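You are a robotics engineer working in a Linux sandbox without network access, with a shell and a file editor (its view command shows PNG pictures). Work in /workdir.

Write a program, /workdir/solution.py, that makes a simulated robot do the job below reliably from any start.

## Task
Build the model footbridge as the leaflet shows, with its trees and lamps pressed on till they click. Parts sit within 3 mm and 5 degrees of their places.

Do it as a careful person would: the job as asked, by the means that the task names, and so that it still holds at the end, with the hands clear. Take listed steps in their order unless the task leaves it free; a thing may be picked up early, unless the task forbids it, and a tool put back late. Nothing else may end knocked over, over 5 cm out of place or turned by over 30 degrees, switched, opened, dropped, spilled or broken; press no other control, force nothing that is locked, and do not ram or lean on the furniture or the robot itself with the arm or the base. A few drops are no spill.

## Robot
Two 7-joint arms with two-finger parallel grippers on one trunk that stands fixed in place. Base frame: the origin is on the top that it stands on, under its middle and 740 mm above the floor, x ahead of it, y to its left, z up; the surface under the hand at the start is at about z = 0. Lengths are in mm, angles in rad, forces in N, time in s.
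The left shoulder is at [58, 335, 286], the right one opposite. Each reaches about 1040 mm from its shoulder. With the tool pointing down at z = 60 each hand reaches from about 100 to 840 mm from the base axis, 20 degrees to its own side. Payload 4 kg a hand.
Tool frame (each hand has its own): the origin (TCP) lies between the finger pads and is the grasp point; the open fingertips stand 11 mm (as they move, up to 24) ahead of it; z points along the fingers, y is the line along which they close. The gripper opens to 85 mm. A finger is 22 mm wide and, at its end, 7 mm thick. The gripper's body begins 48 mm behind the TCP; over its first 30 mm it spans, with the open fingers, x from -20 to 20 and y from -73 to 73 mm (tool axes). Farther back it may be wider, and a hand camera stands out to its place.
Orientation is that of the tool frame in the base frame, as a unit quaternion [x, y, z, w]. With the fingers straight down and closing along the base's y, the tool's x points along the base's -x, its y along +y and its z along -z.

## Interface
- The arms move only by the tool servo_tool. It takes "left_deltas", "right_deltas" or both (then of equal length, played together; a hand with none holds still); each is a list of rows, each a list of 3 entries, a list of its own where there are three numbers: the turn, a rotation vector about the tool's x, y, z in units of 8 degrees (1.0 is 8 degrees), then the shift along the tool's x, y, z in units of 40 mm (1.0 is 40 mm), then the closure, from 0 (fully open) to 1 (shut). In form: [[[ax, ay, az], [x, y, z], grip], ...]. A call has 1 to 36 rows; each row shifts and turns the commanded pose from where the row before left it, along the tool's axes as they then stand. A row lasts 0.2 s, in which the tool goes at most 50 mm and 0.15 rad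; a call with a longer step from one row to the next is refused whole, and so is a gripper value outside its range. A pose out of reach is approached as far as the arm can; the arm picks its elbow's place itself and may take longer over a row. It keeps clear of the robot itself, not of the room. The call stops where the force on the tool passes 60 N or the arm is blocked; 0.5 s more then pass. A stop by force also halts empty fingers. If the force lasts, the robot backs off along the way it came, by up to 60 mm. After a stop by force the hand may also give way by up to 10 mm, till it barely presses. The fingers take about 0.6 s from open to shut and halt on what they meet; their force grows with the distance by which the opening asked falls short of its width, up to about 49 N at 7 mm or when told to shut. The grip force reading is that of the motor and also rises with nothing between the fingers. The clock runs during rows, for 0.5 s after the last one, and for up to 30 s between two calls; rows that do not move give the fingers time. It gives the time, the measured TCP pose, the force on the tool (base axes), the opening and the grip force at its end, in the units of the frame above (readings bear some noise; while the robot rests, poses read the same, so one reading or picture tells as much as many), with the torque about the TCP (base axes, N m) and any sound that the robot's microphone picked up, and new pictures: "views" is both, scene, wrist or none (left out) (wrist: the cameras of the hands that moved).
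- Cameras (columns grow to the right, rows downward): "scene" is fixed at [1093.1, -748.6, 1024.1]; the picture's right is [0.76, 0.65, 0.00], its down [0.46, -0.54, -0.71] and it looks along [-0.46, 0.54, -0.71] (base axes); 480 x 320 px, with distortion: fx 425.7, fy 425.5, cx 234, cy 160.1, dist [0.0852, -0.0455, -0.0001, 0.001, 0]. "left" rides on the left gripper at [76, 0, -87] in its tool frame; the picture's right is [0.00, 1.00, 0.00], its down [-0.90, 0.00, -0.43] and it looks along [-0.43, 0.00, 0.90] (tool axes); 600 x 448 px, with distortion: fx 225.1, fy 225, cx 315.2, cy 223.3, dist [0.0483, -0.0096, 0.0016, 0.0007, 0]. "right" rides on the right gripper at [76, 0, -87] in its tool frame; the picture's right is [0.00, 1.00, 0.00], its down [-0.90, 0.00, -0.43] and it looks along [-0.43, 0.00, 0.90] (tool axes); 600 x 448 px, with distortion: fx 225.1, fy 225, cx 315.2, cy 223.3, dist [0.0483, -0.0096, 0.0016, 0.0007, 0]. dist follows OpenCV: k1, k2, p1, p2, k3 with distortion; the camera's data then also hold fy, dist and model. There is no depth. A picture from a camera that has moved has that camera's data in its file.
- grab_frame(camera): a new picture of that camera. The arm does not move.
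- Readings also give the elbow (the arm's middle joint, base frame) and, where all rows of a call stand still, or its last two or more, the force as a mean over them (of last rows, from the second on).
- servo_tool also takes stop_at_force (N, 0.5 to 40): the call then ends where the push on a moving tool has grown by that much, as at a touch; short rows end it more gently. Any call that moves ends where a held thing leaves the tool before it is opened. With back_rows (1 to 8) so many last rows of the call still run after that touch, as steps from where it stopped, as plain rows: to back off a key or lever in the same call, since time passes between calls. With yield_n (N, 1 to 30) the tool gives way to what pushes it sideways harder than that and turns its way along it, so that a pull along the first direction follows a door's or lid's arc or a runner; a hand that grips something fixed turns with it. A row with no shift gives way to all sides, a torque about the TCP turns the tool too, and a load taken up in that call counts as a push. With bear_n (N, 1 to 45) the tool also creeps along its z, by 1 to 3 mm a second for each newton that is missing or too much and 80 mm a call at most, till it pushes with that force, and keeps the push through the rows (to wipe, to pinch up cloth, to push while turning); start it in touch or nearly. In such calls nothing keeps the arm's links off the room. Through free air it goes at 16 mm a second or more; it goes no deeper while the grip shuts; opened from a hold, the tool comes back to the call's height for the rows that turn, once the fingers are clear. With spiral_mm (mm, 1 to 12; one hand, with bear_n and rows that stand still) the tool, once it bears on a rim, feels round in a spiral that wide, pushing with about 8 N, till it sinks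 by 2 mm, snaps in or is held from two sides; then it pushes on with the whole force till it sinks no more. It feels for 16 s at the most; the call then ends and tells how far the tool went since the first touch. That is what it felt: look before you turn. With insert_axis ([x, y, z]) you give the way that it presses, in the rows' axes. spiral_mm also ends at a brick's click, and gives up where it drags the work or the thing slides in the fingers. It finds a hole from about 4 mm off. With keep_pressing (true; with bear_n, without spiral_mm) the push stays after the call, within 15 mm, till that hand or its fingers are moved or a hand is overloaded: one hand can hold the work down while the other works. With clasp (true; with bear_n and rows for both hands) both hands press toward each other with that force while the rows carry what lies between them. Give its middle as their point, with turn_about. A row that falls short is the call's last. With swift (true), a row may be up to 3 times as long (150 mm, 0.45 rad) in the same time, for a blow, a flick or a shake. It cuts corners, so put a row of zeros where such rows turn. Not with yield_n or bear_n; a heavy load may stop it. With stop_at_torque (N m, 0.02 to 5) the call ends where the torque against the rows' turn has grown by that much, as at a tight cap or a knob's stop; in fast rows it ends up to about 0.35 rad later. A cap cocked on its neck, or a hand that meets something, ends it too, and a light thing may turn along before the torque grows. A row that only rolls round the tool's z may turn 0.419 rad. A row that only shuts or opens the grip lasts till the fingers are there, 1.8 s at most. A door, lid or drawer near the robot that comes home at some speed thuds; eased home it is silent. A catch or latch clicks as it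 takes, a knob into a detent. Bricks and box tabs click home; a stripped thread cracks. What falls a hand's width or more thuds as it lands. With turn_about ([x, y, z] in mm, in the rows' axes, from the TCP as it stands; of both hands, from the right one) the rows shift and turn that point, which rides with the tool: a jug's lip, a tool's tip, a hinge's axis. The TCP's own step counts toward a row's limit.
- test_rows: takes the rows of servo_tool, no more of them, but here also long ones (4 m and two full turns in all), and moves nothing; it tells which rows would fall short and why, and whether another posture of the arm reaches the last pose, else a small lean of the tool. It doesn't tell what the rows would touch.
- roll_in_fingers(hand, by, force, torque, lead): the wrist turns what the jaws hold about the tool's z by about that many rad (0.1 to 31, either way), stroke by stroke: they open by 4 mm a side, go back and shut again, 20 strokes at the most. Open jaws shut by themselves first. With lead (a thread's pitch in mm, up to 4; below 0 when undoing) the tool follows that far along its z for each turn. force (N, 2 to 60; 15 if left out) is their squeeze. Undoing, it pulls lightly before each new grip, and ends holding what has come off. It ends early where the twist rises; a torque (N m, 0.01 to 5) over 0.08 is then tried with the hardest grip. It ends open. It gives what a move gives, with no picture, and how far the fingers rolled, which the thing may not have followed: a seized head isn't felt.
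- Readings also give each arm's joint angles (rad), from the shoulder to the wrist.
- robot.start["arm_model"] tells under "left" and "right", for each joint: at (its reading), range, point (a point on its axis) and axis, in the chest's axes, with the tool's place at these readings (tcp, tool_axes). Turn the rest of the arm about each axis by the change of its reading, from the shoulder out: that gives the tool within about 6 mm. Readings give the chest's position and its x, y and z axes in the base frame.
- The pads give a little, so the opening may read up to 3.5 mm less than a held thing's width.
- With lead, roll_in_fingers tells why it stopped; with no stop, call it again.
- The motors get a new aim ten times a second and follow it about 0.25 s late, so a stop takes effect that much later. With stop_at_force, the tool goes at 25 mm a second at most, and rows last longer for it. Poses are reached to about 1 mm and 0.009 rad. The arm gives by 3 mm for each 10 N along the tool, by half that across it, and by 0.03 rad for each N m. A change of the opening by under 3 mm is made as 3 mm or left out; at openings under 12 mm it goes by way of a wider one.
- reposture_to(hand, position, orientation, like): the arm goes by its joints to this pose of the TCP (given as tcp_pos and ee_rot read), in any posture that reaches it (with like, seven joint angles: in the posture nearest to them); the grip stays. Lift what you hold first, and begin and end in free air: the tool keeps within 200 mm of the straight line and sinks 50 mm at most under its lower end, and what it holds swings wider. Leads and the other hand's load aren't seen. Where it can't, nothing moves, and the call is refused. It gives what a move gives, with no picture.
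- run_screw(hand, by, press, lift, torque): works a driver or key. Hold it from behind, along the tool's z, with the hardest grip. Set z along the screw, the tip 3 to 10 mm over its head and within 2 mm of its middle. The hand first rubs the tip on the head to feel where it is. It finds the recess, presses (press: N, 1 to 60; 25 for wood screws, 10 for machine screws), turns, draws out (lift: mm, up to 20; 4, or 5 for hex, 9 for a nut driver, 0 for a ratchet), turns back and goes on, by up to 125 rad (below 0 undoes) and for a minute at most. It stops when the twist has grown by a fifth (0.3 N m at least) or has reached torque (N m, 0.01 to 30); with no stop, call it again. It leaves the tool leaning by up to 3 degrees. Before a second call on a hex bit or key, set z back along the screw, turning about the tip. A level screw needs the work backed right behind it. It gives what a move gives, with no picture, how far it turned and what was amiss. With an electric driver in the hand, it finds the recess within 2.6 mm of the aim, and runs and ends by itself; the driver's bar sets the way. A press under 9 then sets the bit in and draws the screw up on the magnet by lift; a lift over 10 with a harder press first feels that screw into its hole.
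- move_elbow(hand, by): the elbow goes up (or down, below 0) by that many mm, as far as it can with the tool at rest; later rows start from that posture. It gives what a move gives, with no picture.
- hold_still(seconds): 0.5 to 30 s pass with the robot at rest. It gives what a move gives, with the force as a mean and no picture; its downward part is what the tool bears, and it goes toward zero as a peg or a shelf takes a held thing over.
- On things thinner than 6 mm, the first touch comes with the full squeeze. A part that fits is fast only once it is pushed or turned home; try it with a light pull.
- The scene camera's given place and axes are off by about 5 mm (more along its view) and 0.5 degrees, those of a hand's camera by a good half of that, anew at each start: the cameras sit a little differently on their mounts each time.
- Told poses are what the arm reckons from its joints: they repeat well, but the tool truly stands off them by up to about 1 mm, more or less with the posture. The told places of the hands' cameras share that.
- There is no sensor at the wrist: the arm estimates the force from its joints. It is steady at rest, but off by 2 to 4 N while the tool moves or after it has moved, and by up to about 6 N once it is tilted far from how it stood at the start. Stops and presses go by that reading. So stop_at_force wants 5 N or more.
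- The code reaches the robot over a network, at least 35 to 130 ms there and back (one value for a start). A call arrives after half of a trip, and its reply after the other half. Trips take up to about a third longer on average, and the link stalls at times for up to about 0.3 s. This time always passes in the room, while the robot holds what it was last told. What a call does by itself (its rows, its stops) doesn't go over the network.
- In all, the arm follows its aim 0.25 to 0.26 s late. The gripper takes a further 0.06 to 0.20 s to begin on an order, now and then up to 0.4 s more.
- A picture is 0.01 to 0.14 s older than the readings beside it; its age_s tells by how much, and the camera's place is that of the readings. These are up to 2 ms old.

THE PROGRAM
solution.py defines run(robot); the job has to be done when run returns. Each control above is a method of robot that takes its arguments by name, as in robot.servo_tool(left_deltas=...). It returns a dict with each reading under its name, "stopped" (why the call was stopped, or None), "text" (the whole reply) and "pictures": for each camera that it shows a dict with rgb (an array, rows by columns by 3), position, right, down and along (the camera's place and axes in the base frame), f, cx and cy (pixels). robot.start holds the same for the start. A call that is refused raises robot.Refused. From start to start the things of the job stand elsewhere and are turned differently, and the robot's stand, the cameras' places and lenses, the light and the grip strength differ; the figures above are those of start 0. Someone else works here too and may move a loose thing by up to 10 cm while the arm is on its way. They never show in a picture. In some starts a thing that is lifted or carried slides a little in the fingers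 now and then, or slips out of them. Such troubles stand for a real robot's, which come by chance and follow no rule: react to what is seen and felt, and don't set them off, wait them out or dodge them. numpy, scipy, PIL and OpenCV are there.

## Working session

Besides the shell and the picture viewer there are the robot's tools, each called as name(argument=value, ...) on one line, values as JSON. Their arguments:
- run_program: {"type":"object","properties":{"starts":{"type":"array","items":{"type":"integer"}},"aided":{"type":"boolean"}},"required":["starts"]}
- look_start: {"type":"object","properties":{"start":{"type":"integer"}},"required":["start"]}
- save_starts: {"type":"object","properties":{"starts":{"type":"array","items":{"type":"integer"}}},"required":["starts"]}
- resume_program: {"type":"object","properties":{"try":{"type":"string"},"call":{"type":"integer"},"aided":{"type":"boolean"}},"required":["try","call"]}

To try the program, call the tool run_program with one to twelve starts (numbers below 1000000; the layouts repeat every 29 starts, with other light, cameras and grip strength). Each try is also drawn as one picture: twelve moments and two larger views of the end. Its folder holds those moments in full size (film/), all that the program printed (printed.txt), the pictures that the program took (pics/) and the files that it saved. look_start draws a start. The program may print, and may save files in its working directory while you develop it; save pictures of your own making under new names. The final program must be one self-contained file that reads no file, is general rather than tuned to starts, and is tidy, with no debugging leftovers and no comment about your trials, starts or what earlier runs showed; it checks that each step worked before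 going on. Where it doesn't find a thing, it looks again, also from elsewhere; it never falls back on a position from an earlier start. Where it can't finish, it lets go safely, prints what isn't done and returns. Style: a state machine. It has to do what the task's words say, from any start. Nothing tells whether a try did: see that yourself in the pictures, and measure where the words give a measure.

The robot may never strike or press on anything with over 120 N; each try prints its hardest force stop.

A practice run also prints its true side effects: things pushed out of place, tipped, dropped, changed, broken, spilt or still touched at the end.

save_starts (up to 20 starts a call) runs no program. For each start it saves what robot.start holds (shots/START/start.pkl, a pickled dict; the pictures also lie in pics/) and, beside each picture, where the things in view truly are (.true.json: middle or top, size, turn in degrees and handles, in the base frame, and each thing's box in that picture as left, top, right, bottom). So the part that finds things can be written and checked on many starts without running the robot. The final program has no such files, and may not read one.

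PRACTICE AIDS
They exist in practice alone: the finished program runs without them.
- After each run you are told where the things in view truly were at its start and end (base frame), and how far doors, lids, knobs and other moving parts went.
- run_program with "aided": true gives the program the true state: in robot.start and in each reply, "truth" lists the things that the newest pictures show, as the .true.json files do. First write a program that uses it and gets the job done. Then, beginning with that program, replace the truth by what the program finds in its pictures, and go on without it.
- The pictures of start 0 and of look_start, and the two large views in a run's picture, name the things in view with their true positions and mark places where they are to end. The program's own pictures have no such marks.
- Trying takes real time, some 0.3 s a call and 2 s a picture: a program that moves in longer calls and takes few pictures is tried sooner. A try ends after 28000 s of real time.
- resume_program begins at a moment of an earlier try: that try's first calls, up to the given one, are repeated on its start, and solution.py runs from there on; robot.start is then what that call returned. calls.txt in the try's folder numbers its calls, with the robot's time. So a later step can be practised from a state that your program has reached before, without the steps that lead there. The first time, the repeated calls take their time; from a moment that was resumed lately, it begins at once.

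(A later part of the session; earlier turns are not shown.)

```bash
cd /workdir; cat src/c_view.py
```

```text
# ---------------------------------------------------------------- pictures

# Each paint, lit and shaded, as logarithms of red/green, blue/green and brightness against the lit project board,
# and the spread of its hue.
PAINTS = {
    "board": ((0.0, 0.0, 0.08), (0.01, -0.03, -0.8), 0.032),
    "table": ((-0.21, 0.22, 0.02), (-0.18, 0.18, -0.8), 0.03),
    "water": ((-0.5, 0.46, -0.1), (-0.5, 0.44, -0.8), 0.06),
    "grass": ((-0.31, -0.24, -0.15), (-0.33, -0.26, -0.8), 0.055),
    "path": ((-0.07, 0.1, 0.1), (-0.05, 0.07, -0.3), 0.025),
    "leaf": ((-0.5, -0.39, -0.6), (-0.44, -0.36, -1.5), 0.075),
    "wood": ((0.13, -0.18, 0.0), (0.18, -0.25, -1.5), 0.055),
    "red": ((0.5, 0.12, -0.45), (0.63, 0.0, -1.4), 0.11),
    "clay": ((0.07, 0.09, -0.55), (0.11, 0.03, -1.5), 0.04),
    "grey": ((-0.12, 0.25, 0.35), (-0.06, 0.15, -1.05), 0.038),
    "white": ((-0.12, 0.25, 0.35), (-0.08, 0.14, -0.15), 0.04),
    "black": ((-0.1, 0.23, -1.0), (0.0, 0.02, -1.8), 0.07),
}


def told_pose(picture):
    left, _, right = np.linalg.svd(np.stack([picture["right"], picture["down"], picture["along"]], 1))
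    return frame(left @ right, picture["position"])


def ahead_of(corners, depth):
    """Points that span the part of a convex body whose z is beyond a depth."""
    front, back = corners[corners[:, 2] > depth, None], corners[corners[:, 2] <= depth]
    cuts = front + (back - front) * (front[..., 2:] - depth) / (front - back)[..., 2:]
    return np.vstack([front[:, 0], *cuts])


class Mount:
    """How a camera is told to sit on its carrier, how far it is off that, and the project board's hue in it."""

    def __init__(self, picture, tool=np.eye(4)):
        self.told = inverse(tool) @ told_pose(picture)
        self.error = np.eye(4)
        self.board_hue = np.array([0.12, -0.3])


class View:
    """One picture with its camera; tool and width tell where the camera's own gripper is."""

    def __init__(self, picture, mount, tool=None, width=None):
        self.rgb = np.asarray(picture["rgb"])[:, :, :3]
        self.mount = mount
        self.told = mount.told if tool is None else tool @ mount.told
        self.focal = np.array([picture["f"], picture.get("fy", picture["f"])], float)
        self.centre = np.array([picture["cx"], picture["cy"]], float)
        self.dist = np.array(picture.get("dist", np.zeros(5)), float)
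        self.size = np.array(self.rgb.shape[1::-1])
        self.tool, self.width = tool, width
        smooth = cv2.GaussianBlur(self.rgb.astype(np.float32), (0, 0), 0.6)
        self.tone = smooth @ np.array([[0.35, 1.2, -0.5], [0.45, -1.2, -0.5], [0.2, 0, 1.0]], np.float32)
        self.matrix = np.array([[self.focal[0], 0, self.centre[0]], [0, self.focal[1], self.centre[1]], [0, 0, 1]])

    @property
    def camera(self):
        return self.told @ self.mount.error

    @property
    def eye(self):
        return self.camera[:3, 3]

    def project(self, points):
        """Pixels of points in the base frame, and whether each lies in the picture."""
        camera = self.camera
        local = (points - camera[:3, 3]) @ camera[:3, :3]
        flat = local[:, :2] / np.maximum(local[:, 2:], 1.0)
        far = np.sum(flat ** 2, 1)
        flat = flat / np.sqrt(np.maximum(far / 3.6, 1))[:, None]
        x, y = flat.T
        r2 = x * x + y * y
        k1, k2, p1, p2, k3 = self.dist
        radial = 1 + r2 * (k1 + r2 * (k2 + r2 * k3))
        pixels = np.stack([x * radial + 2 * p1 * x * y + p2 * (r2 + 2 * x * x),
                           y * radial + p1 * (r2 + 2 * y * y) + 2 * p2 * x * y], 1) * self.focal + self.centre
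        inside = (local[:, 2] > 10) & (far < 3.6) & np.all((pixels > 2) & (pixels < self.size - 3), 1)
        return pixels, inside

    def rays(self, pixels):
        return unit(np.hstack([(pixels - self.centre) / self.focal, np.ones((len(pixels), 1))]) @ self.camera[:3, :3].T)

    def on_level(self, pixels, height):
        """Where pixels of the undistorted picture meet a height."""
        rays = self.rays(pixels)
        return self.eye + rays * ((height - self.eye[2]) / np.minimum(rays[:, 2], -0.02))[:, None]

    def gradient(self, points):
        """Change of the pixel with the point, as an array of 2 x 3 matrices."""
        pixels = self.project(points)[0]
        return np.stack([(self.project(points + 0.05 * axis)[0] - pixels) / 0.05 for axis in (X, Y, Z)], 2)

    def sees(self, points, others=()):
        """Whether points show in the picture, hidden neither by the own gripper nor by other things."""
        seen = self.project(points)[1]
        screens = [(shape, pose, 0.5) for shape, pose in others]
        if self.tool is not None:
            screens.append((gripper_shape(round(self.width)), self.tool, 1.0))
        for shape, pose, grown in screens:
            if seen.any():
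                back = inverse(pose)
                seen[seen] = ~shape.hides(carry(back, points[seen]), carry(back, self.eye), grown)
        return seen

    def covered(self, placed, margin=1):
        """The pixels of the undistorted picture that placed shapes cover."""
        mask = np.zeros(self.size[::-1], np.uint8)
        for shape, pose in placed:
            to_pixels = np.eye(4)
            to_pixels[:3] = self.matrix @ (inverse(self.camera) @ pose)[:3]
            for piece in shape.pieces:
                local = ahead_of(carry(to_pixels, piece.corners), 5)
                if len(local):
                    pixels = local[:, :2] / local[:, 2:]
                    cv2.fillConvexPoly(mask, cv2.convexHull(np.int32(np.round(4 * pixels))), 1, cv2.LINE_8, 2)
        return cv2.dilate(mask, np.ones((2 * margin + 1,) * 2, np.uint8)) > 0

    def outside(self, pose, x0, x1, y0, y1):
        """The pixels of the undistorted picture that miss a rectangle in the x-y plane of a pose."""
        to_plane = np.linalg.inv(self.matrix @ (inverse(self.camera) @ pose)[:3, [0, 1, 3]])
        columns, rows = np.arange(self.size[0]), np.arange(self.size[1])[:, None]
        x, y, w = (a * columns + (b * rows + c) for a, b, c in to_plane)
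        return (x < x0 * w) | (x > x1 * w) | (y < y0 * w) | (y > y1 * w)

    def colours(self):
        """The undistorted picture as hue and brightness against the project board."""
        flat = cv2.undistort(cv2.GaussianBlur(self.rgb.astype(np.float32), (0, 0), 0.6), self.matrix, self.dist)
        logs = np.log(flat + 8)
        colours = np.stack([logs[..., 0] - logs[..., 1], logs[..., 2] - logs[..., 1], logs.mean(2)], 2)
        bright = colours[::3, ::3][colours[::3, ::3, 2] > 4.5]
        level = 5.27
        for reach in (0.1, 0.07, 0.05, 0.04):
            near = bright[np.linalg.norm(bright[:, :2] - self.mount.board_hue, axis=1) < reach]
            if len(near) > 500:
                self.mount.board_hue, level = near[:, :2].mean(0), np.percentile(near[:, 2], 70)
        return colours - np.float32([*self.mount.board_hue, level])

    @cached_property
    def evidence(self):
        """For each paint, how far each undistorted pixel speaks for it (up to 100) or against it (down to -100)."""
        colours, shares = self.colours(), {}
        for paint, (lit, shaded, spread) in PAINTS.items():
            scale = np.float32([1 / spread, 1 / spread, 1 / 0.15])
            offset, way = (colours - np.float32(lit)) * scale, np.float32(np.subtract(shaded, lit)) * scale
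            offset -= np.clip(offset @ way / (way @ way), 0, 1)[..., None] * way
            shares[paint] = (1 + np.einsum("ijk,ijk->ij", offset, offset) / 8) ** -5
        total = sum(shares.values()) - sum(np.minimum(shares["grey"], shares[alike]) for alike in ("white", "black")) + 0.003
        blind = cv2.undistort(np.ones(total.shape, np.float32), self.matrix, self.dist) < 0.99
        blind[[0, -1]] = blind[:, [0, -1]] = True
        if self.tool is not None:
            blind |= self.covered([(gripper_shape(round(self.width)), self.tool)], 5)
        evidence = {}
        for paint, share in shares.items():
            bare = sum(shares[ground] for ground in ("board", "table", "water", "grass", "path") if ground != paint)
            evidence[paint] = np.where(blind, 0, np.round((130 * share - 70 * bare) / total - 30)).astype(np.int8)
        return evidence


def sample(image, pixels):
    """Bilinear lookup of an array of pixels whose last axis is column and row."""
    grid = np.asarray(pixels, np.float32).reshape(-1, 2)
    count = len(grid)
    grid = np.vstack([grid, np.zeros((-count % 256 if count else 256, 2), np.float32)]).reshape(-1, 256, 2)
    values = cv2.remap(image, grid, None, cv2.INTER_LINEAR, borderMode=cv2.BORDER_REPLICATE)
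    return values.reshape(-1, *image.shape[2:])[:count].reshape(np.shape(pixels)[:-1] + image.shape[2:])


def visible_edges(view, shape, pose, others=()):
    """The shape's edge samples that show in a view: points in its own frame, pixels and pixel normals."""
    points, along = shape.outline(carry(inverse(pose), view.eye))
    world = carry(pose, points)
    seen = view.sees(world, others)
    points, world, along = points[seen], world[seen], along[seen] @ pose[:3, :3].T
    pixels = view.project(world)[0]
    tangents = view.project(world + 0.1 * along)[0] - pixels
    lengthy = np.abs(np.sum(along * unit(world - view.eye), 1)) < 0.96
    normals = unit(tangents) @ np.array([[0.0, 1.0], [-1.0, 0.0]])
    return points[lengthy], pixels[lengthy], normals[lengthy]


def scan(image, pixels, normals, reach):
    """The picture along each normal, in half pixels, smoothed along the edge."""
    steps = np.arange(-2 * reach - 2, 2 * reach + 3) / 2
    line = pixels[:, None] + steps[None, :, None] * normals[:, None]
    side = (normals @ np.array([[0.0, 1.0], [-1.0, 0.0]]))[:, None]
    return (sample(image, line - side) + sample(image, line) + sample(image, line + side)) / 3, steps


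def best_peaks(strength, steps, reach):
    """Offset and height of the peak in each row that is both strong and near."""
    middle = strength[:, 1:-1]
    peak = (middle >= strength[:, :-2]) & (middle > strength[:, 2:])
    merit = np.sqrt(np.maximum(middle, 0)) * peak * np.exp(-0.5 * (steps[1:-1] / (0.8 * reach)) ** 2)
    row, best = np.arange(len(middle)), merit.argmax(1)
    before, at, after = strength[row, best], strength[row, best + 1], strength[row, best + 2]
    fine = 0.25 * (before - after) / np.minimum(before - 2 * at + after, -1e-9)
    return steps[best + 1] + np.clip(fine, -0.5, 0.5), at * (merit[row, best] > 0)


def sharpness(step, brightness):
    """How surely a step in tone is an edge, from 0 to 1."""
    contrast = step / (brightness + 40)
    return contrast ** 2 / (contrast ** 2 + 0.05 ** 2)


def match_edges(view, pixels, normals, reach):
    """Offsets along the normals to the picture's edges, and a weight for each."""
    tones, steps = scan(view.tone, pixels, normals, reach)
    strength = np.linalg.norm(tones[:, 2:] - tones[:, :-2], axis=2)
    offsets, height = best_peaks(strength, steps[1:-1], reach)
    return offsets, sharpness(height, tones[:, :, 0].mean(1))


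class Prior:
    """What is known of a pose beforehand: spreads of turn (degrees) and shift (mm) in the given axes."""

    def __init__(self, pose, degrees, mm, axes=np.eye(3), about=(0, 0, 0)):
        self.pose, self.about = pose, np.array(about, float)
        self.scale = np.zeros((6, 6))
        self.scale[:3, :3] = axes[:3, :3].T / (np.radians(degrees) * np.ones(3))[:, None]
        self.scale[3:, 3:] = axes[:3, :3].T / (mm * np.ones(3))[:, None]

    def residual(self, pose):
        moved = carry(pose, self.about) - carry(self.pose, self.about)
        return self.scale @ np.concatenate([rotvec(pose[:3, :3] @ self.pose[:3, :3].T), moved])


def fit(views, shape, pose, prior, reaches=(4, 3, 2, 2), others=(), calibrate=False):
    """Moves a pose till the shape's edges lie on the pictures' edges; with calibrate, the mount moves too."""
    mount_scale = np.diag([1 / 0.01] * 3 + [1 / 4.0] * 3)
    for reach in reaches:
        matches = []
        for view in views:
            points, pixels, normals = visible_edges(view, shape, pose, others)
            if len(points) > 3:
                offsets, weights = match_edges(view, pixels, normals, reach)
                pull = np.einsum("ni,nij->nj", normals, view.gradient(carry(pose, points)))
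                matches.append((view, points, pixels + offsets[:, None] * normals, normals, weights, pull))
        if not matches:
            return pose
        for spread in (0.8 * reach, 0.5 * reach, 0.3 * reach, 0.25 * reach):
            pivot = carry(pose, prior.about)
            system, wanted = np.zeros((12, 12)), np.zeros(12)
            for view, points, targets, normals, weights, pull in matches:
                world = carry(pose, points)
                misses = np.sum((targets - view.project(world)[0]) * normals, 1)
                rows = np.hstack([np.cross(world - pivot, pull), pull, np.zeros((len(pull), 6))])
                if calibrate:
                    axes = view.camera[:3, :3]
                    rows[:, 6:] = -np.hstack([np.cross(world - view.eye, pull) @ axes, pull @ axes])
                weighted = rows * (weights / (1 + (misses / spread) ** 2) ** 2)[:, None]
                system += weighted.T @ rows
                wanted += weighted.T @ misses
            system[:6, :6] += prior.scale.T @ prior.scale
            wanted[:6] -= prior.scale.T @ prior.residual(pose)
            system[6:, 6:] += mount_scale ** 2
            if calibrate:
                mount = views[0].mount
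                wanted[6:] -= mount_scale ** 2 @ np.concatenate([rotvec(mount.error), mount.error[:3, 3]])
            step = np.linalg.solve(system, wanted)
            pose = shift(pivot) @ twist(step[:6]) @ shift(-pivot) @ pose
            if calibrate:
                mount.error = mount.error @ twist(step[6:])
    return pose


def borne_out(view, pixels, normals):
    """How well the picture bears out an edge at each pixel, from 0 to 1."""
    offsets, weights = match_edges(view, pixels, normals, 2)
    return weights * np.exp(-0.5 * (offsets / 0.7) ** 2)


def edge_support(views, shape, pose, others=()):
    """The share of the shape's visible edges that the pictures bear out, and how many millimetres of edge showed."""
    shares = np.concatenate([[]] + [borne_out(view, *visible_edges(view, shape, pose, others)[1:]) for view in views])
    return shares.sum() / max(len(shares), 1), len(shares) * shape.step


def best_borne_out(views, shape, poses, others):
    return max(poses, key=lambda pose: edge_support(views, shape, pose, others)[0])


class Palette:
    """Scores poses of a shape by the colours that they cover, in pictures where other things are blanked out."""

    def __init__(self, views, shape, blanks=None):
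        points, normals, paints = shape.skin
        self.paints = list(dict.fromkeys(paints[np.isin(paints, list(PAINTS))]))
        kept = np.isin(paints, self.paints)
        self.points = np.float32(np.vstack([points[kept].T, np.ones(kept.sum())]))
        self.faces = np.float32(np.vstack([normals[kept].T, -np.sum(points * normals, 1)[kept]]))
        self.layers = np.array([self.paints.index(paint) for paint in paints[kept]])
        self.views, self.middle, self.by_rim = views, shape.middle, "table" in self.paints
        self.maps = [np.array([view.evidence[paint] for paint in self.paints]) for view in views]
        for maps, blank in zip(self.maps, blanks or ()):
            maps[:, blank] = 0

    def lookup(self, index, local, layers):
        """The evidence (-1 to 1) at points in a camera's axes; their coordinates lie along the second last axis."""
        view, maps = self.views[index], self.maps[index]
        depth = np.maximum(local[..., 2, :], np.float32(1))
        columns, rows = (np.clip(local[..., i, :] / depth * np.float32(view.focal[i]) + np.float32(view.centre[i] + 0.5),
                                 0, view.size[i] - 1).astype(np.int32) for i in (0, 1))
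        return maps.ravel().take((layers * view.size[1] + rows) * view.size[0] + columns) * np.float32(0.01)

    def scores(self, poses):
        """The summed evidence of each pose; for a thing that is known by its rim, the mean."""
        total, shown = np.hstack([self.sums(poses[first:first + 1000]) for first in range(0, len(poses), 1000)])
        return total / (shown + 0.05 * len(self.views)) if self.by_rim else total

    def sums(self, poses):
        """For each pose, the evidence summed over the area that it shows, and that area where it isn't blank."""
        total, shown = np.zeros(len(poses)), np.zeros(len(poses))
        for index, view in enumerate(self.views):
            in_camera = np.float32(inverse(view.camera)[:3] @ poses)
            eyes = np.einsum("nji,nj->ni", poses[:, :3, :3], view.eye - poses[:, :3, 3])
            sight = np.hstack([eyes, np.ones((len(eyes), 1))]) / np.linalg.norm(eyes - self.middle, axis=1)[:, None]
            areas = np.maximum(np.float32(sight) @ self.faces, 0)
            values = self.lookup(index, (in_camera.reshape(-1, 4) @ self.points).reshape(len(poses), 3, -1), self.layers)
            if self.paints == ["white"]:
                areas *= poses[:, 2, :3] @ unit(self.faces[:3].T).T > 0.6
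            total += np.sum(values * areas, 1)
            shown += np.sum((values != 0) * areas, 1)
        return total, shown

    def seeds(self, height, random):
        """Points up to a height that have the shape's main paint in most pictures."""
        layer = np.bincount(self.layers).argmax()
        found = []
        for view, maps in zip(self.views, self.maps):
            pixels = np.argwhere(maps[layer] > 40)[:, ::-1]
            if len(pixels):
                found.append(view.on_level(random.choice(pixels, 4000), random.uniform(0, height, 4000)))
        points = np.vstack(found + [np.zeros((0, 3))])
        votes = sum(self.lookup(index, carry(inverse(view.camera), points).T, layer)
                    for index, view in enumerate(self.views))
        return points[votes > 0.4], votes[votes > 0.4]
```

```bash
cd /workdir; cat src/d_find.py
```

```text
# ---------------------------------------------------------------- finding things

def spins(angles, axis=Z):
    """Turns about an axis, as an array of poses."""
    poses = np.tile(np.eye(4), (len(angles), 1, 1))
    poses[:, :3, :3] = Rotation.from_rotvec(np.outer(angles, axis)).as_matrix()
    return poses


def first_guesses(kind, rests, seeds, votes, levels, random, count=4000):
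    """Poses at rest on one of the levels, each with a point of its surface over a seed."""
    shape = kind.shape
    _, cells, crowd = np.unique(np.round(seeds / (0.3 * shape.radius)), axis=0, return_inverse=True, return_counts=True)
    chance = votes ** 2 / crowd[cells.ravel()]
    seeds = random.choice(seeds, count, p=chance / chance.sum())
    rests = np.array([shift(-kind.lowest(rest) * Z) @ rest for rest in rests])
    poses = spins(random.uniform(0, 2 * np.pi, count)) @ random.choice(rests, count)
    anchors = np.einsum("nij,nj->ni", poses[:, :3, :3], random.choice(kind.look.skin[0], count))
    poses[:, :2, 3] = (seeds - anchors)[:, :2]
    poses[:, 2, 3] += random.choice(levels, count)
    return poses


def jiggled(kind, poses, step, random, tumbling):
    """Poses shifted and turned at random by about a step; tumbling, some also tilt, rise or sink."""
    count, shape = len(poses), kind.shape
    moves = random.normal(size=(count, 6)) * step * random.lognormal(-0.3, 0.6, (count, 1))
    moves[:, [0, 1, 5]] *= tumbling * (random.random((count, 1)) < 0.5)
    moved = poses.copy()
    moved[:, :3, :3] = Rotation.from_rotvec(moves[:, :3] * 1.6 / shape.radius).as_matrix() @ poses[:, :3, :3]
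    moved[:, :3, 3] += (poses - moved)[:, :3, :3] @ shape.middle + moves[:, 3:]
    moved[:, 2, 3] -= np.minimum((moved[:, 2, :3] @ shape.corners.T).min(1) + moved[:, 2, 3], 0)
    return moved


def climb(kind, palette, poses, random, step, wanted, tumbling=False):
    """Lets the better poses climb to the colours that suit them, and gives the best distinct ones."""
    scores = palette.scores(poses)
    for kept, tries, share in ((200, 12, 1), (120, 16, 0.7), (70, 24, 0.5), (40, 30, 0.35), (30, 40, 0.25),
                               (24, 40, 0.17), (24, 40, 0.1)):
        best = np.argsort(-scores)[:kept]
        poses, scores = poses[best], scores[best]
        tried = jiggled(kind, np.repeat(poses, tries, 0), step * share, random, tumbling)
        results = palette.scores(tried).reshape(-1, tries)
        better = np.flatnonzero(results.max(1) > scores)
        poses[better] = tried[better * tries + results.argmax(1)[better]]
        scores[better] = results.max(1)[better]
    distinct = []
    for pose in poses[np.argsort(-scores)]:
        if all(distance > 0.8 * step or angle > 20 for distance, angle in (kind.mismatch(pose, d) for d in distinct)):
            distinct.append(pose)
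    return distinct[:wanted]


def level_prior(kind, pose, mm=4.0):
    """A thing that lies flat may shift and turn, but not tilt or rise."""
    degrees = np.degrees(1.5 * mm / kind.shape.radius)
    return Prior(pose, np.array([0.01, 0.01, degrees]), np.array([mm, mm, 0.02]), about=kind.shape.middle)


def find_flat(kind, views, random, level, expected=None, blanks=None):
    """Finds one of the big things, which lie flat on a known level: anywhere, or around an expected pose."""
    palette = Palette(views, kind.look, blanks)
    if expected is None:
        seeds, votes = palette.seeds(level + 25, random)
        if len(seeds) == 0:
            return None
        poses = first_guesses(kind, kind.rests, seeds, votes, [level], random, 12000)
    else:
        poses = shift(expected[:3, 3]) @ spins(random.uniform(-0.35, 0.35, 12000)) @ frame(expected[:3, :3])
        poses[:, :2, 3] += random.uniform(-150, 150, (len(poses), 2))
        poses[:, 2, 3] = level - kind.lowest(np.eye(4))
    pose = climb(kind, palette, poses, random, 25, 1)[0]
    total, shown = palette.sums(pose[None])
    return pose if total[0] > 0.25 * shown[0] > 0 else None


def fit_along(kind, views, pose, axis, screens):
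    """Fits a big flat thing whose place along one of its axes is known only roughly."""
    starts = [pose @ shift(along * axis) for along in range(-36, 37, 12)]
    fits = [fit(views, kind.shape, start, level_prior(kind, start), (8, 5, 3, 2), screens) for start in starts]
    return best_borne_out(views, kind.shape, fits, screens)


def resting(kind, pose, levels):
    """The poses close to this one in which a thing rests flat on one of the levels."""
    middle, corners = kind.shape.middle, kind.shape.corners
    for rest in kind.rests:
        up = pose[:3, :3] @ rest[2, :3]
        if kind.is_round and abs(rest[2, 2]) < 0.5:
            up = rest[2, 2] * pose[:3, 2] + np.sqrt(1 - rest[2, 2] ** 2) * unit(Z - pose[2, 2] * pose[:3, 2])
        flat = shift(carry(pose, middle)) @ aligning(up, Z) @ frame(pose[:3, :3]) @ shift(-middle)
        flat = shift(min((level - kind.lowest(flat) for level in levels), key=abs) * Z) @ flat
        if np.linalg.norm(carry(flat, corners) - carry(pose, corners), axis=1).max() < 4.5:
            yield flat


def settle(kind, views, pose, levels, screens):
    """Fits a pose to the edges. A thing that may rest flat is taken to, unless it fits clearly better leaning."""
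    shape, spreads = kind.shape, np.array([3, 3, 3 if len(views) > 1 else 0.25])
    free = fit(views, shape, pose, Prior(pose, 4, spreads, about=shape.middle), (4, 3, 2), screens)
    fits = [(fit(views, shape, free, Prior(free, 3, 0.7 * spreads, about=shape.middle), (2, 2), screens), -0.15)]
    fits += [(fit(views, shape, flat, level_prior(kind, flat, 2), reaches, screens), 0)
             for start, reaches in ((pose, (4, 3, 2, 2)), (free, (2, 2))) for flat in resting(kind, start, levels)]
    return max(fits, key=lambda fitted: edge_support(views, shape, fitted[0], screens)[0] + fitted[1])[0]


def nearest_views(views, point, screens, count=6):
    seeing = [view for view in views if view.sees(point[None])[0]]
    return sorted(seeing, key=lambda view: np.linalg.norm(view.eye - point) + 200 * (not view.sees(point[None], screens)[0]))[:count]


class Sighting:
    """A fitted pose of a part, and how well its colours and its edges bear it out.

    Far from the project board, where other things stand, its edges have to fit better. Only on its own pegs or in
    its slot may it reach into something.
    """

    def __init__(self, kind, palette, pose, world):
        shape, screens = kind.shape, world.screens()
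        views = nearest_views(palette.views, carry(pose, shape.middle), screens)
        self.pose = settle(kind, views, pose, world.levels, screens)
        self.support, length = edge_support(views, shape, self.pose, screens)
        (total,), (shown,) = palette.sums(self.pose[None])
        self.colour = total / max(shown, 1e-6)
        self.merit = np.sqrt(max(total + 0.1 * shown, 0)) * max(self.support - 0.2, 0) * np.sqrt(length)
        self.is_sound = (self.support > (0.33 if world.is_near_board(carry(self.pose, shape.middle)) else 0.52)
                         and self.colour > min(0.05, 1.2 - 2 * self.support) and length > 4 * shape.radius
                         and (any(np.less(kind.mismatch(self.pose, goal), (11, 15)).all() for goal in world.goals(kind))
                              or overlap(shape, self.pose, world.obstacles()) < max(4.8, 50 * (self.support - 0.45))))


def find_part(kind, views, world):
    """The best sighting of a part of this kind that the world doesn't hold yet, or None.

    A quick search is followed by a thorough one, and then by quick ones round the project board, away from
    whatever misled those.
    """
    palette, levels, random = Palette(views, kind.shape, world.blanks(views)), world.levels, world.random
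    seeds, votes = palette.seeds(max(levels) + np.ptp(kind.shape.corners[:, 2]), random)
    leaning = [blend(kind.rests[0], rest, share) for rest in kind.rests[1:] for share in np.arange(0.1, 1.7, 0.1)]
    quick = [(kind.rests[:1], levels, 4, False), (kind.rests[1:], levels, 2, False), (kind.rests, levels, 3, True)]
    thorough = [([rest], [level], 2, False) for rest in kind.rests for level in set(levels)]
    thorough += [(leaning[first:first + 4], levels, 2, True) for first in range(0, len(leaning), 4)]
    sightings = []
    for searches in (quick, thorough, quick, quick):
        if len(seeds) == 0:
            break
        guesses = [pose for rests, heights, wanted, tumbling in searches
                   for pose in climb(kind, palette, first_guesses(kind, rests, seeds, votes, heights, random), random,
                                     4 + 0.1 * kind.shape.radius, wanted, tumbling)]
        scores = palette.scores(np.array(guesses))
        if scores.max() <= 0:
            break
        guesses, fresh = [pose for pose, score in zip(guesses, scores) if score > 0.3 * scores.max()], []
        guesses += [shift(0, 0, high) @ goal for goal in world.goals(kind) for high in (0, 4, 9) if not sightings]
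        for _ in range(3):
            fresh += [Sighting(kind, palette, pose, world) for pose in guesses]
            best = max(fresh, key=lambda seen: seen.merit * (0.3 + seen.is_sound))
            if best.is_sound and best.support > 0.55:
                return best
            guesses = jiggled(kind, np.tile(best.pose, (4, 1, 1)), 3, random, True)
        if sightings:
            tried = cKDTree([carry(seen.pose, kind.shape.middle)[:2] for seen in fresh])
            untried = (tried.query(seeds[:, :2])[0] > kind.shape.radius) & world.is_near_board(seeds)
            seeds, votes = seeds[untried], votes[untried]
        sightings += fresh
    return max((seen for seen in sightings if seen.is_sound), key=lambda seen: seen.merit, default=None)


def table_extent(views, board):
    """The rectangle, in the project board's axes, in which the pictures show the table."""
    masks = [cv2.erode(np.uint8(view.evidence["table"] > 60), np.ones((9, 9)))[::4, ::4] for view in views]
    points = [view.on_level(np.argwhere(mask)[:, ::-1] * 4, TABLE_TOP) for view, mask in zip(views, masks)]
    low, high = np.percentile(carry(inverse(board), np.vstack(points + [board[:3, 3]])), [0.2, 99.8], axis=0)
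    return min(low[0], -410), max(high[0], 410), min(low[1], -170), max(high[1], 170)


def facing_robot(pose):
    """Of a flat thing's two like poses, the one whose y points toward the robot."""
    return pose if pose[:2, 1] @ pose[:2, 3] < 0 else pose @ turn(Z, 180)


def fit_hold(view, shape, held, screens, freedom=1):
    """The pose of a held part in the tool frame, as a picture shows it; freedom scales its play in the pads."""
    pose, pads = view.tool @ held, carry(inverse(held), (0, 0, 10))
    prior = Prior(pose, np.array([0.7, 0.4 * freedom, 0.7]), np.array([0.7 * freedom, 0.8, 0.4 * freedom]), view.tool, pads)
    return inverse(view.tool) @ fit([view], shape, pose, prior, (4, 3, 2, 2), screens)


def hold_support(view, shape, held, screens):
    """How well a picture bears out a held part."""
    support, length = edge_support([view], shape, view.tool @ held, screens)
    return support * min(length / shape.radius, 1)


class Marks:
    """The edges of a held part just where its hand's camera shows them, each weighted by how well it tells of a slide."""

    def __init__(self, view, shape, held, screens):
        self.shape, pose = shape, view.tool @ held
        points, pixels, normals = visible_edges(view, shape, pose, screens)
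        shown = np.flatnonzero(borne_out(view, pixels, normals) > 0.2)
        shown = shown[::len(shown) // 400 + 1]
        points, pixels, self.normals = points[shown], pixels[shown], normals[shown]
        pull = np.einsum("ni,nij->nj", self.normals, view.gradient(carry(pose, points))) @ pose[:3, :3]
        self.points = points + pull * (match_edges(view, pixels, self.normals, 2)[0] / np.sum(pull ** 2, 1))[:, None]
        self.along = unit(np.cross(pull, points - carry(inverse(pose), view.eye)))
        self.weights = np.minimum(np.linalg.norm(pull @ held[[0, 2], :3].T, axis=1), 0.4) ** 2
        self.weights /= self.weights.sum() + 0.1

    def outline(self, _eye):
        return self.points, self.along

    def pixels(self, view, holds):
        poses = view.tool @ holds
        placed = np.einsum("nij,kj->nki", poses[:, :3, :3], self.points) + poses[:, None, :3, 3]
        return view.project(placed.reshape(-1, 3))[0].reshape(len(poses), -1, 2)

    def match(self, view, held):
        return borne_out(view, self.pixels(view, held[None])[0], self.normals) @ self.weights

    def best_slide(self, view, held, screens, random, count=16000):
        """The pose that suits a picture best, among those that a slide between the pads may have led to."""
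        slides = spins(random.normal(0, 0.2, count) * random.random(count), Y)
        falls = np.outer(36 * random.random(count) ** 2.5, view.tool[2, :3])
        slides[:, :3, 3] = (random.normal(0, (3, 1, 4), (count, 3)) - falls) * [1, 0, 1]
        pixels = self.pixels(view, slides @ held)
        inner, outer = (sample(view.tone, pixels + side * self.normals) for side in (-1.3, 1.3))
        scores = sharpness(np.linalg.norm(outer - inner, axis=2) / 3, (inner + outer)[..., 0] / 2) @ self.weights
        return max((fit_hold(view, self, slide @ held, screens, 5) for slide in slides[np.argsort(-scores)[:12]]),
                   key=lambda pose: self.match(view, pose))

    def follow(self, view, held, screens, random):
        """The part's pose in the tool frame as a later picture shows it, or None; and whether it has slid there."""
        unmoved = self.match(view, held)
        best = held if unmoved > 0.75 else self.best_slide(view, held, screens, random)
        self.debug = self.match(view, best), unmoved, best  #DEV
        if max(self.match(view, best), unmoved) < 0.4:
            return None, True
        has_slid = self.match(view, best) > unmoved + 0.18
        return fit_hold(view, self.shape, best if has_slid else held, screens), has_slid


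class Part:
    """A part that has been seen. Once it is built in, it has a place and its pose follows the baseboard."""

    def __init__(self, kind, pose):
        self.kind, self.pose, self.place = kind, pose, None

    @property
    def middle(self):
        return carry(self.pose, self.kind.shape.middle)


class World:
    """What is known of the things on the table.

    Traces are the points at which parts were lost from sight, and bumps those at which a travelling hand met something.
    """

    def __init__(self):
        self.random = np.random.default_rng(0)
        self.baseboard = self.board = self.leaflet = self.extent = None
        self.steps = leaflet_steps()
        self.places = [place for step in self.steps for place in step]
        self.parts, self.traces, self.bumps = [], [], []
        self.levels = [TABLE_TOP, BOARD_TOP, BOARD_TOP, BOARD_TOP]

    def screens(self, *without):
        """The things that stand up from the table and may hide others."""
        things = [(part.kind.shape, part.pose) for part in self.parts if part not in without]
        return things + ([] if self.leaflet is None else [(LEAFLET.shape, self.leaflet)])

    def things(self, *without):
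        return self.screens(*without) + [(ROBOT, np.eye(4))]

    def floors(self):
        flat = (BOARD.shape, self.board), (BASEBOARD.shape, self.baseboard), (TABLE, np.eye(4))
        return [(shape, pose) for shape, pose in flat if pose is not None]

    def obstacles(self, *without):
        return self.things(*without) + self.floors()

    def blanks(self, views):
        """For each view, the pixels in which no further part can be: off the table, or on known things."""
        table = self.board @ shift(0, 0, TABLE_TOP - BOARD_TOP)
        known = self.things() + [(FITTINGS, self.board)]
        return [view.outside(table, *self.extent) | view.covered(known, 2) for view in views]

    def is_on_table(self, point):
        x, y, _ = carry(inverse(self.board), point)
        return self.extent[0] + 40 < x < self.extent[1] - 40 and self.extent[2] + 40 < y < self.extent[3] - 40

    def is_near_board(self, points):
        return np.all(np.abs(carry(inverse(self.board), points)[..., :2]) < (480, 240), -1)

    def note_fall(self, point):
        """A part that has fallen from a point may lie on the baseboard, or on the deck."""
        deck = [(part.kind.shape, part.pose) for part in self.built() if part.kind is DECK]
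        self.levels = self.levels[:4] + ([GROUND, DECK_TOP] if gap(COLUMN, shift(point), deck, 1) < 1 else [GROUND])

    def loose(self, kind=None):
        return [part for part in self.parts if part.place is None and kind in (None, part.kind)]

    def built(self):
        return [place.part for place in self.places if place.part]

    def missing(self, kind):
        return sum(place.kind is kind for place in self.places) - sum(part.kind is kind for part in self.parts)

    def open_places(self):
        """The empty places of the leaflet's first step that isn't finished."""
        return next(filter(None, ([place for place in step if place.part is None] for step in self.steps)), [])

    def foreseen(self, kind):
        """The world as it may be when the turn comes to the last part of a kind."""
        earlier = list(itertools.takewhile(lambda place: place.kind is not kind, self.places))
        alike = [place for place in self.places if place.kind is kind and kind is not DECK]
        world = copy.copy(self)
        world.parts = [Part(place.kind, self.baseboard @ place.pose) for place in earlier + alike]
        world.parts += [part for part in self.parts if all(part.kind is not place.kind for place in earlier)]
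        return world

    def borne_by(self, place):
        return [other for other in self.places if place in dict(other.holds)]

    def target(self, place):
        """The pose that a part takes in a place, given where the parts that carry it truly stand."""
        if not place.holds:
            return self.baseboard @ place.pose
        planned = np.array([point for _, point in place.holds]) * [1, 1, 0]
        actual = np.array([carry(inverse(self.baseboard) @ holder.part.pose @ inverse(holder.pose), point)
                           for holder, point in place.holds]) * [1, 1, 0]
        actual -= np.clip(actual - planned, -place.play, place.play)
        spin = turn(Z, heading(actual[1] - actual[0]) - heading(planned[1] - planned[0]))
        return self.baseboard @ shift(actual.mean(0)) @ spin @ shift(-planned.mean(0)) @ place.pose

    def goals(self, kind):
        return [self.target(place) for place in self.open_places() if place.kind is kind]

    def sits_in(self, part, place):
        distance, angle = part.kind.mismatch(part.pose, self.baseboard @ place.pose)
        return distance < 2.8 and angle < 4.7

    def way_onto_board(self):
        """The shift that brings an overhanging baseboard onto the project board, as far as there is room; or None."""
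        corners = carry(inverse(self.board) @ self.baseboard, BASEBOARD.shape.corners)
        beyond = np.clip(corners, (-400, -160, -50), (400, 160, 50)) - corners
        way = self.board[:3, :3] @ np.clip(beyond.max(0) + beyond.min(0), -32, 32)
        ways = [share * way + aside * self.board[:3, 0] for share in (1, 0.8, 0.6) for aside in (0, -10, 10, -20, 20)]
        rooms = [gap(BASEBOARD.shape, shift(way) @ self.baseboard, self.things(), 3) for way in ways]
        return ways[np.argmax(rooms)] if np.linalg.norm(way) > 8 and max(rooms) > 0 else None

    def sway(self, views):
        """How far leaning trusses carry the cross beams to one side."""
        asides = []
        for beam in [part for part in self.built() if part.kind is BEAM]:
            starts, screens = [shift(aside * self.baseboard[:3, 1]) @ beam.pose for aside in (0, -3, 3)], self.screens(beam)
            fits = [fit(views, BEAM.shape, start, Prior(start, 1, 1), (3, 2, 2), screens) for start in starts]
            asides.append((inverse(self.baseboard) @ best_borne_out(views, BEAM.shape, fits, screens))[1, 3])
        return abs(np.median(asides))

    def build_in(self, part, place):
        part.pose = min((part.pose @ twin for twin in part.kind.twins),
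                        key=lambda pose: apart(pose, self.baseboard @ place.pose)[1])
        part.place, place.part = place, part

    def take_out(self, part):
        if part.place:
            part.place.part = part.place = None

    def forget(self, part):
        self.take_out(part)
        self.parts.remove(part)
        self.traces.append(part.middle * [1, 1, 0] + BOARD_TOP * Z)

    def move_baseboard(self, pose):
        for part in self.built():
            part.pose = pose @ inverse(self.baseboard) @ part.pose
        self.baseboard = pose

    def fit_baseboard(self, views, reaches=(5, 3, 2, 2)):
        """The baseboard's pose as these views show it, or None if it isn't about where it was."""
        level = shift(*self.baseboard[:2, 3], GROUND) @ turn(Z, heading(self.baseboard[:3, 0]))
        prior, screens = Prior(level, np.array([0.3, 0.3, 1]), np.array([2, 2, 0.8])), self.screens()
        pose = fit(views, BASEBOARD.shape, self.baseboard, prior, reaches, screens)
        return pose if edge_support(views, BASEBOARD.shape, pose, screens)[0] > 0.42 else None

    def track_baseboard(self, views, reaches=(5, 3, 2, 2)):
        pose = self.fit_baseboard(views, reaches)
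        if pose is not None:
            self.move_baseboard(pose)
        return pose is not None

    def refind_baseboard(self, views):
        """Searches the views for a baseboard that has been moved."""
        before, pose = self.baseboard, find_flat(BASEBOARD, views, self.random, GROUND - 14)
        if pose is not None:
            self.move_baseboard(min((pose @ twin for twin in BASEBOARD.twins), key=lambda pose: apart(pose, before)[1]))
            if self.track_baseboard(views, (10, 6, 4, 3, 2, 2)):
                return True
        self.move_baseboard(before)
        return False

    def anchored(self, views):
        """Those views that show the baseboard, each put right for what its arm stood off the told pose."""
        fitted = [(view, pose) for view in views for pose in [self.fit_baseboard([view])] if pose is not None]
        for view, pose in fitted:
            view.told, view.tool = (self.baseboard @ inverse(pose) @ told for told in (view.told, view.tool))
        return [view for view, _ in fitted]

    def refit(self, part, views, degrees, mm):
        """Fits a part anew near its known pose; gives how well the views bear it out, or None if they hardly show it."""
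        shape, screens = part.kind.shape, self.screens(part)
        reaches = (3, 2, 2) if np.max(mm) < 1 else (5, 3, 2, 2)
        prior = Prior(part.pose, np.array(degrees), np.array(mm), self.baseboard, shape.middle)
        pose = fit(views, shape, part.pose, prior, reaches, screens)
        support, length = edge_support(views, shape, pose, screens)
        if length < 2.5 * shape.radius:
            return None
        if support > 0.35:
            part.pose = pose
        return support

    def review(self, views, *without):
        """Forgets the loose parts that these views show to be gone."""
        for part in self.loose():
            near = [view for view in views if np.linalg.norm(view.eye - part.middle) < 330]
            shape, screens = part.kind.shape, self.screens(part)
            if near and part not in without:
                pose = fit(near, shape, part.pose, Prior(part.pose, 1, 1.5, about=shape.middle), (3, 2), screens)
                support, length = edge_support(near, shape, pose, screens)
                if length > 4 * shape.radius and support < 0.25:
                    self.forget(part)

    def calibrate(self, views):
        """Finds how a hand's camera sits, and which way round the baseboard lies, from its views of the baseboard."""
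        mount, trials = views[0].mount, []
        for twin in BASEBOARD.twins:
            mount.error, pose = np.eye(4), self.baseboard @ twin
            pose = fit(views, BASEBOARD.shape, pose, level_prior(BASEBOARD, pose), (10, 6, 4, 3, 2, 2), calibrate=True)
            trials.append((edge_support(views, BASEBOARD.shape, pose)[0], pose, mount.error))
        support, self.baseboard, mount.error = max(trials, key=lambda trial: trial[0])
        return support > 0.5

    def find_bench(self, views):
        """Finds the project board, the leaflet and the table's rim."""
        hiding = [(BASEBOARD.shape, self.baseboard)]
        blanks = [view.covered(hiding, 2) for view in views]
        board = find_flat(BOARD, views, self.random, TABLE_TOP, facing_robot(self.baseboard) @ shift(0, -70, 0), blanks)
        if board is None:
            return False
        self.board = fit_along(BOARD, views, board, X, hiding)
        self.extent = table_extent(views, self.board)
        leaflet = find_flat(LEAFLET, views, self.random, TABLE_TOP, self.board @ shift(0, 190, 0) @ turn(Z, -90), blanks)
        if leaflet is not None:
            self.leaflet = fit_along(LEAFLET, views, leaflet, Y, hiding)
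        return leaflet is not None

    def find_missing(self, views):
        """Searches the views for every part whose place isn't known, the bigger ones first."""
        for kind in (DECK, TRUSS, PIER, STAIR, TREE, BEAM, LAMP):
            while views and self.missing(kind):
                seen = find_part(kind, views, self)
                if seen is None:
                    break
                self.parts.append(Part(kind, seen.pose))
                self.parts[-1].seen = seen  #DEV
```

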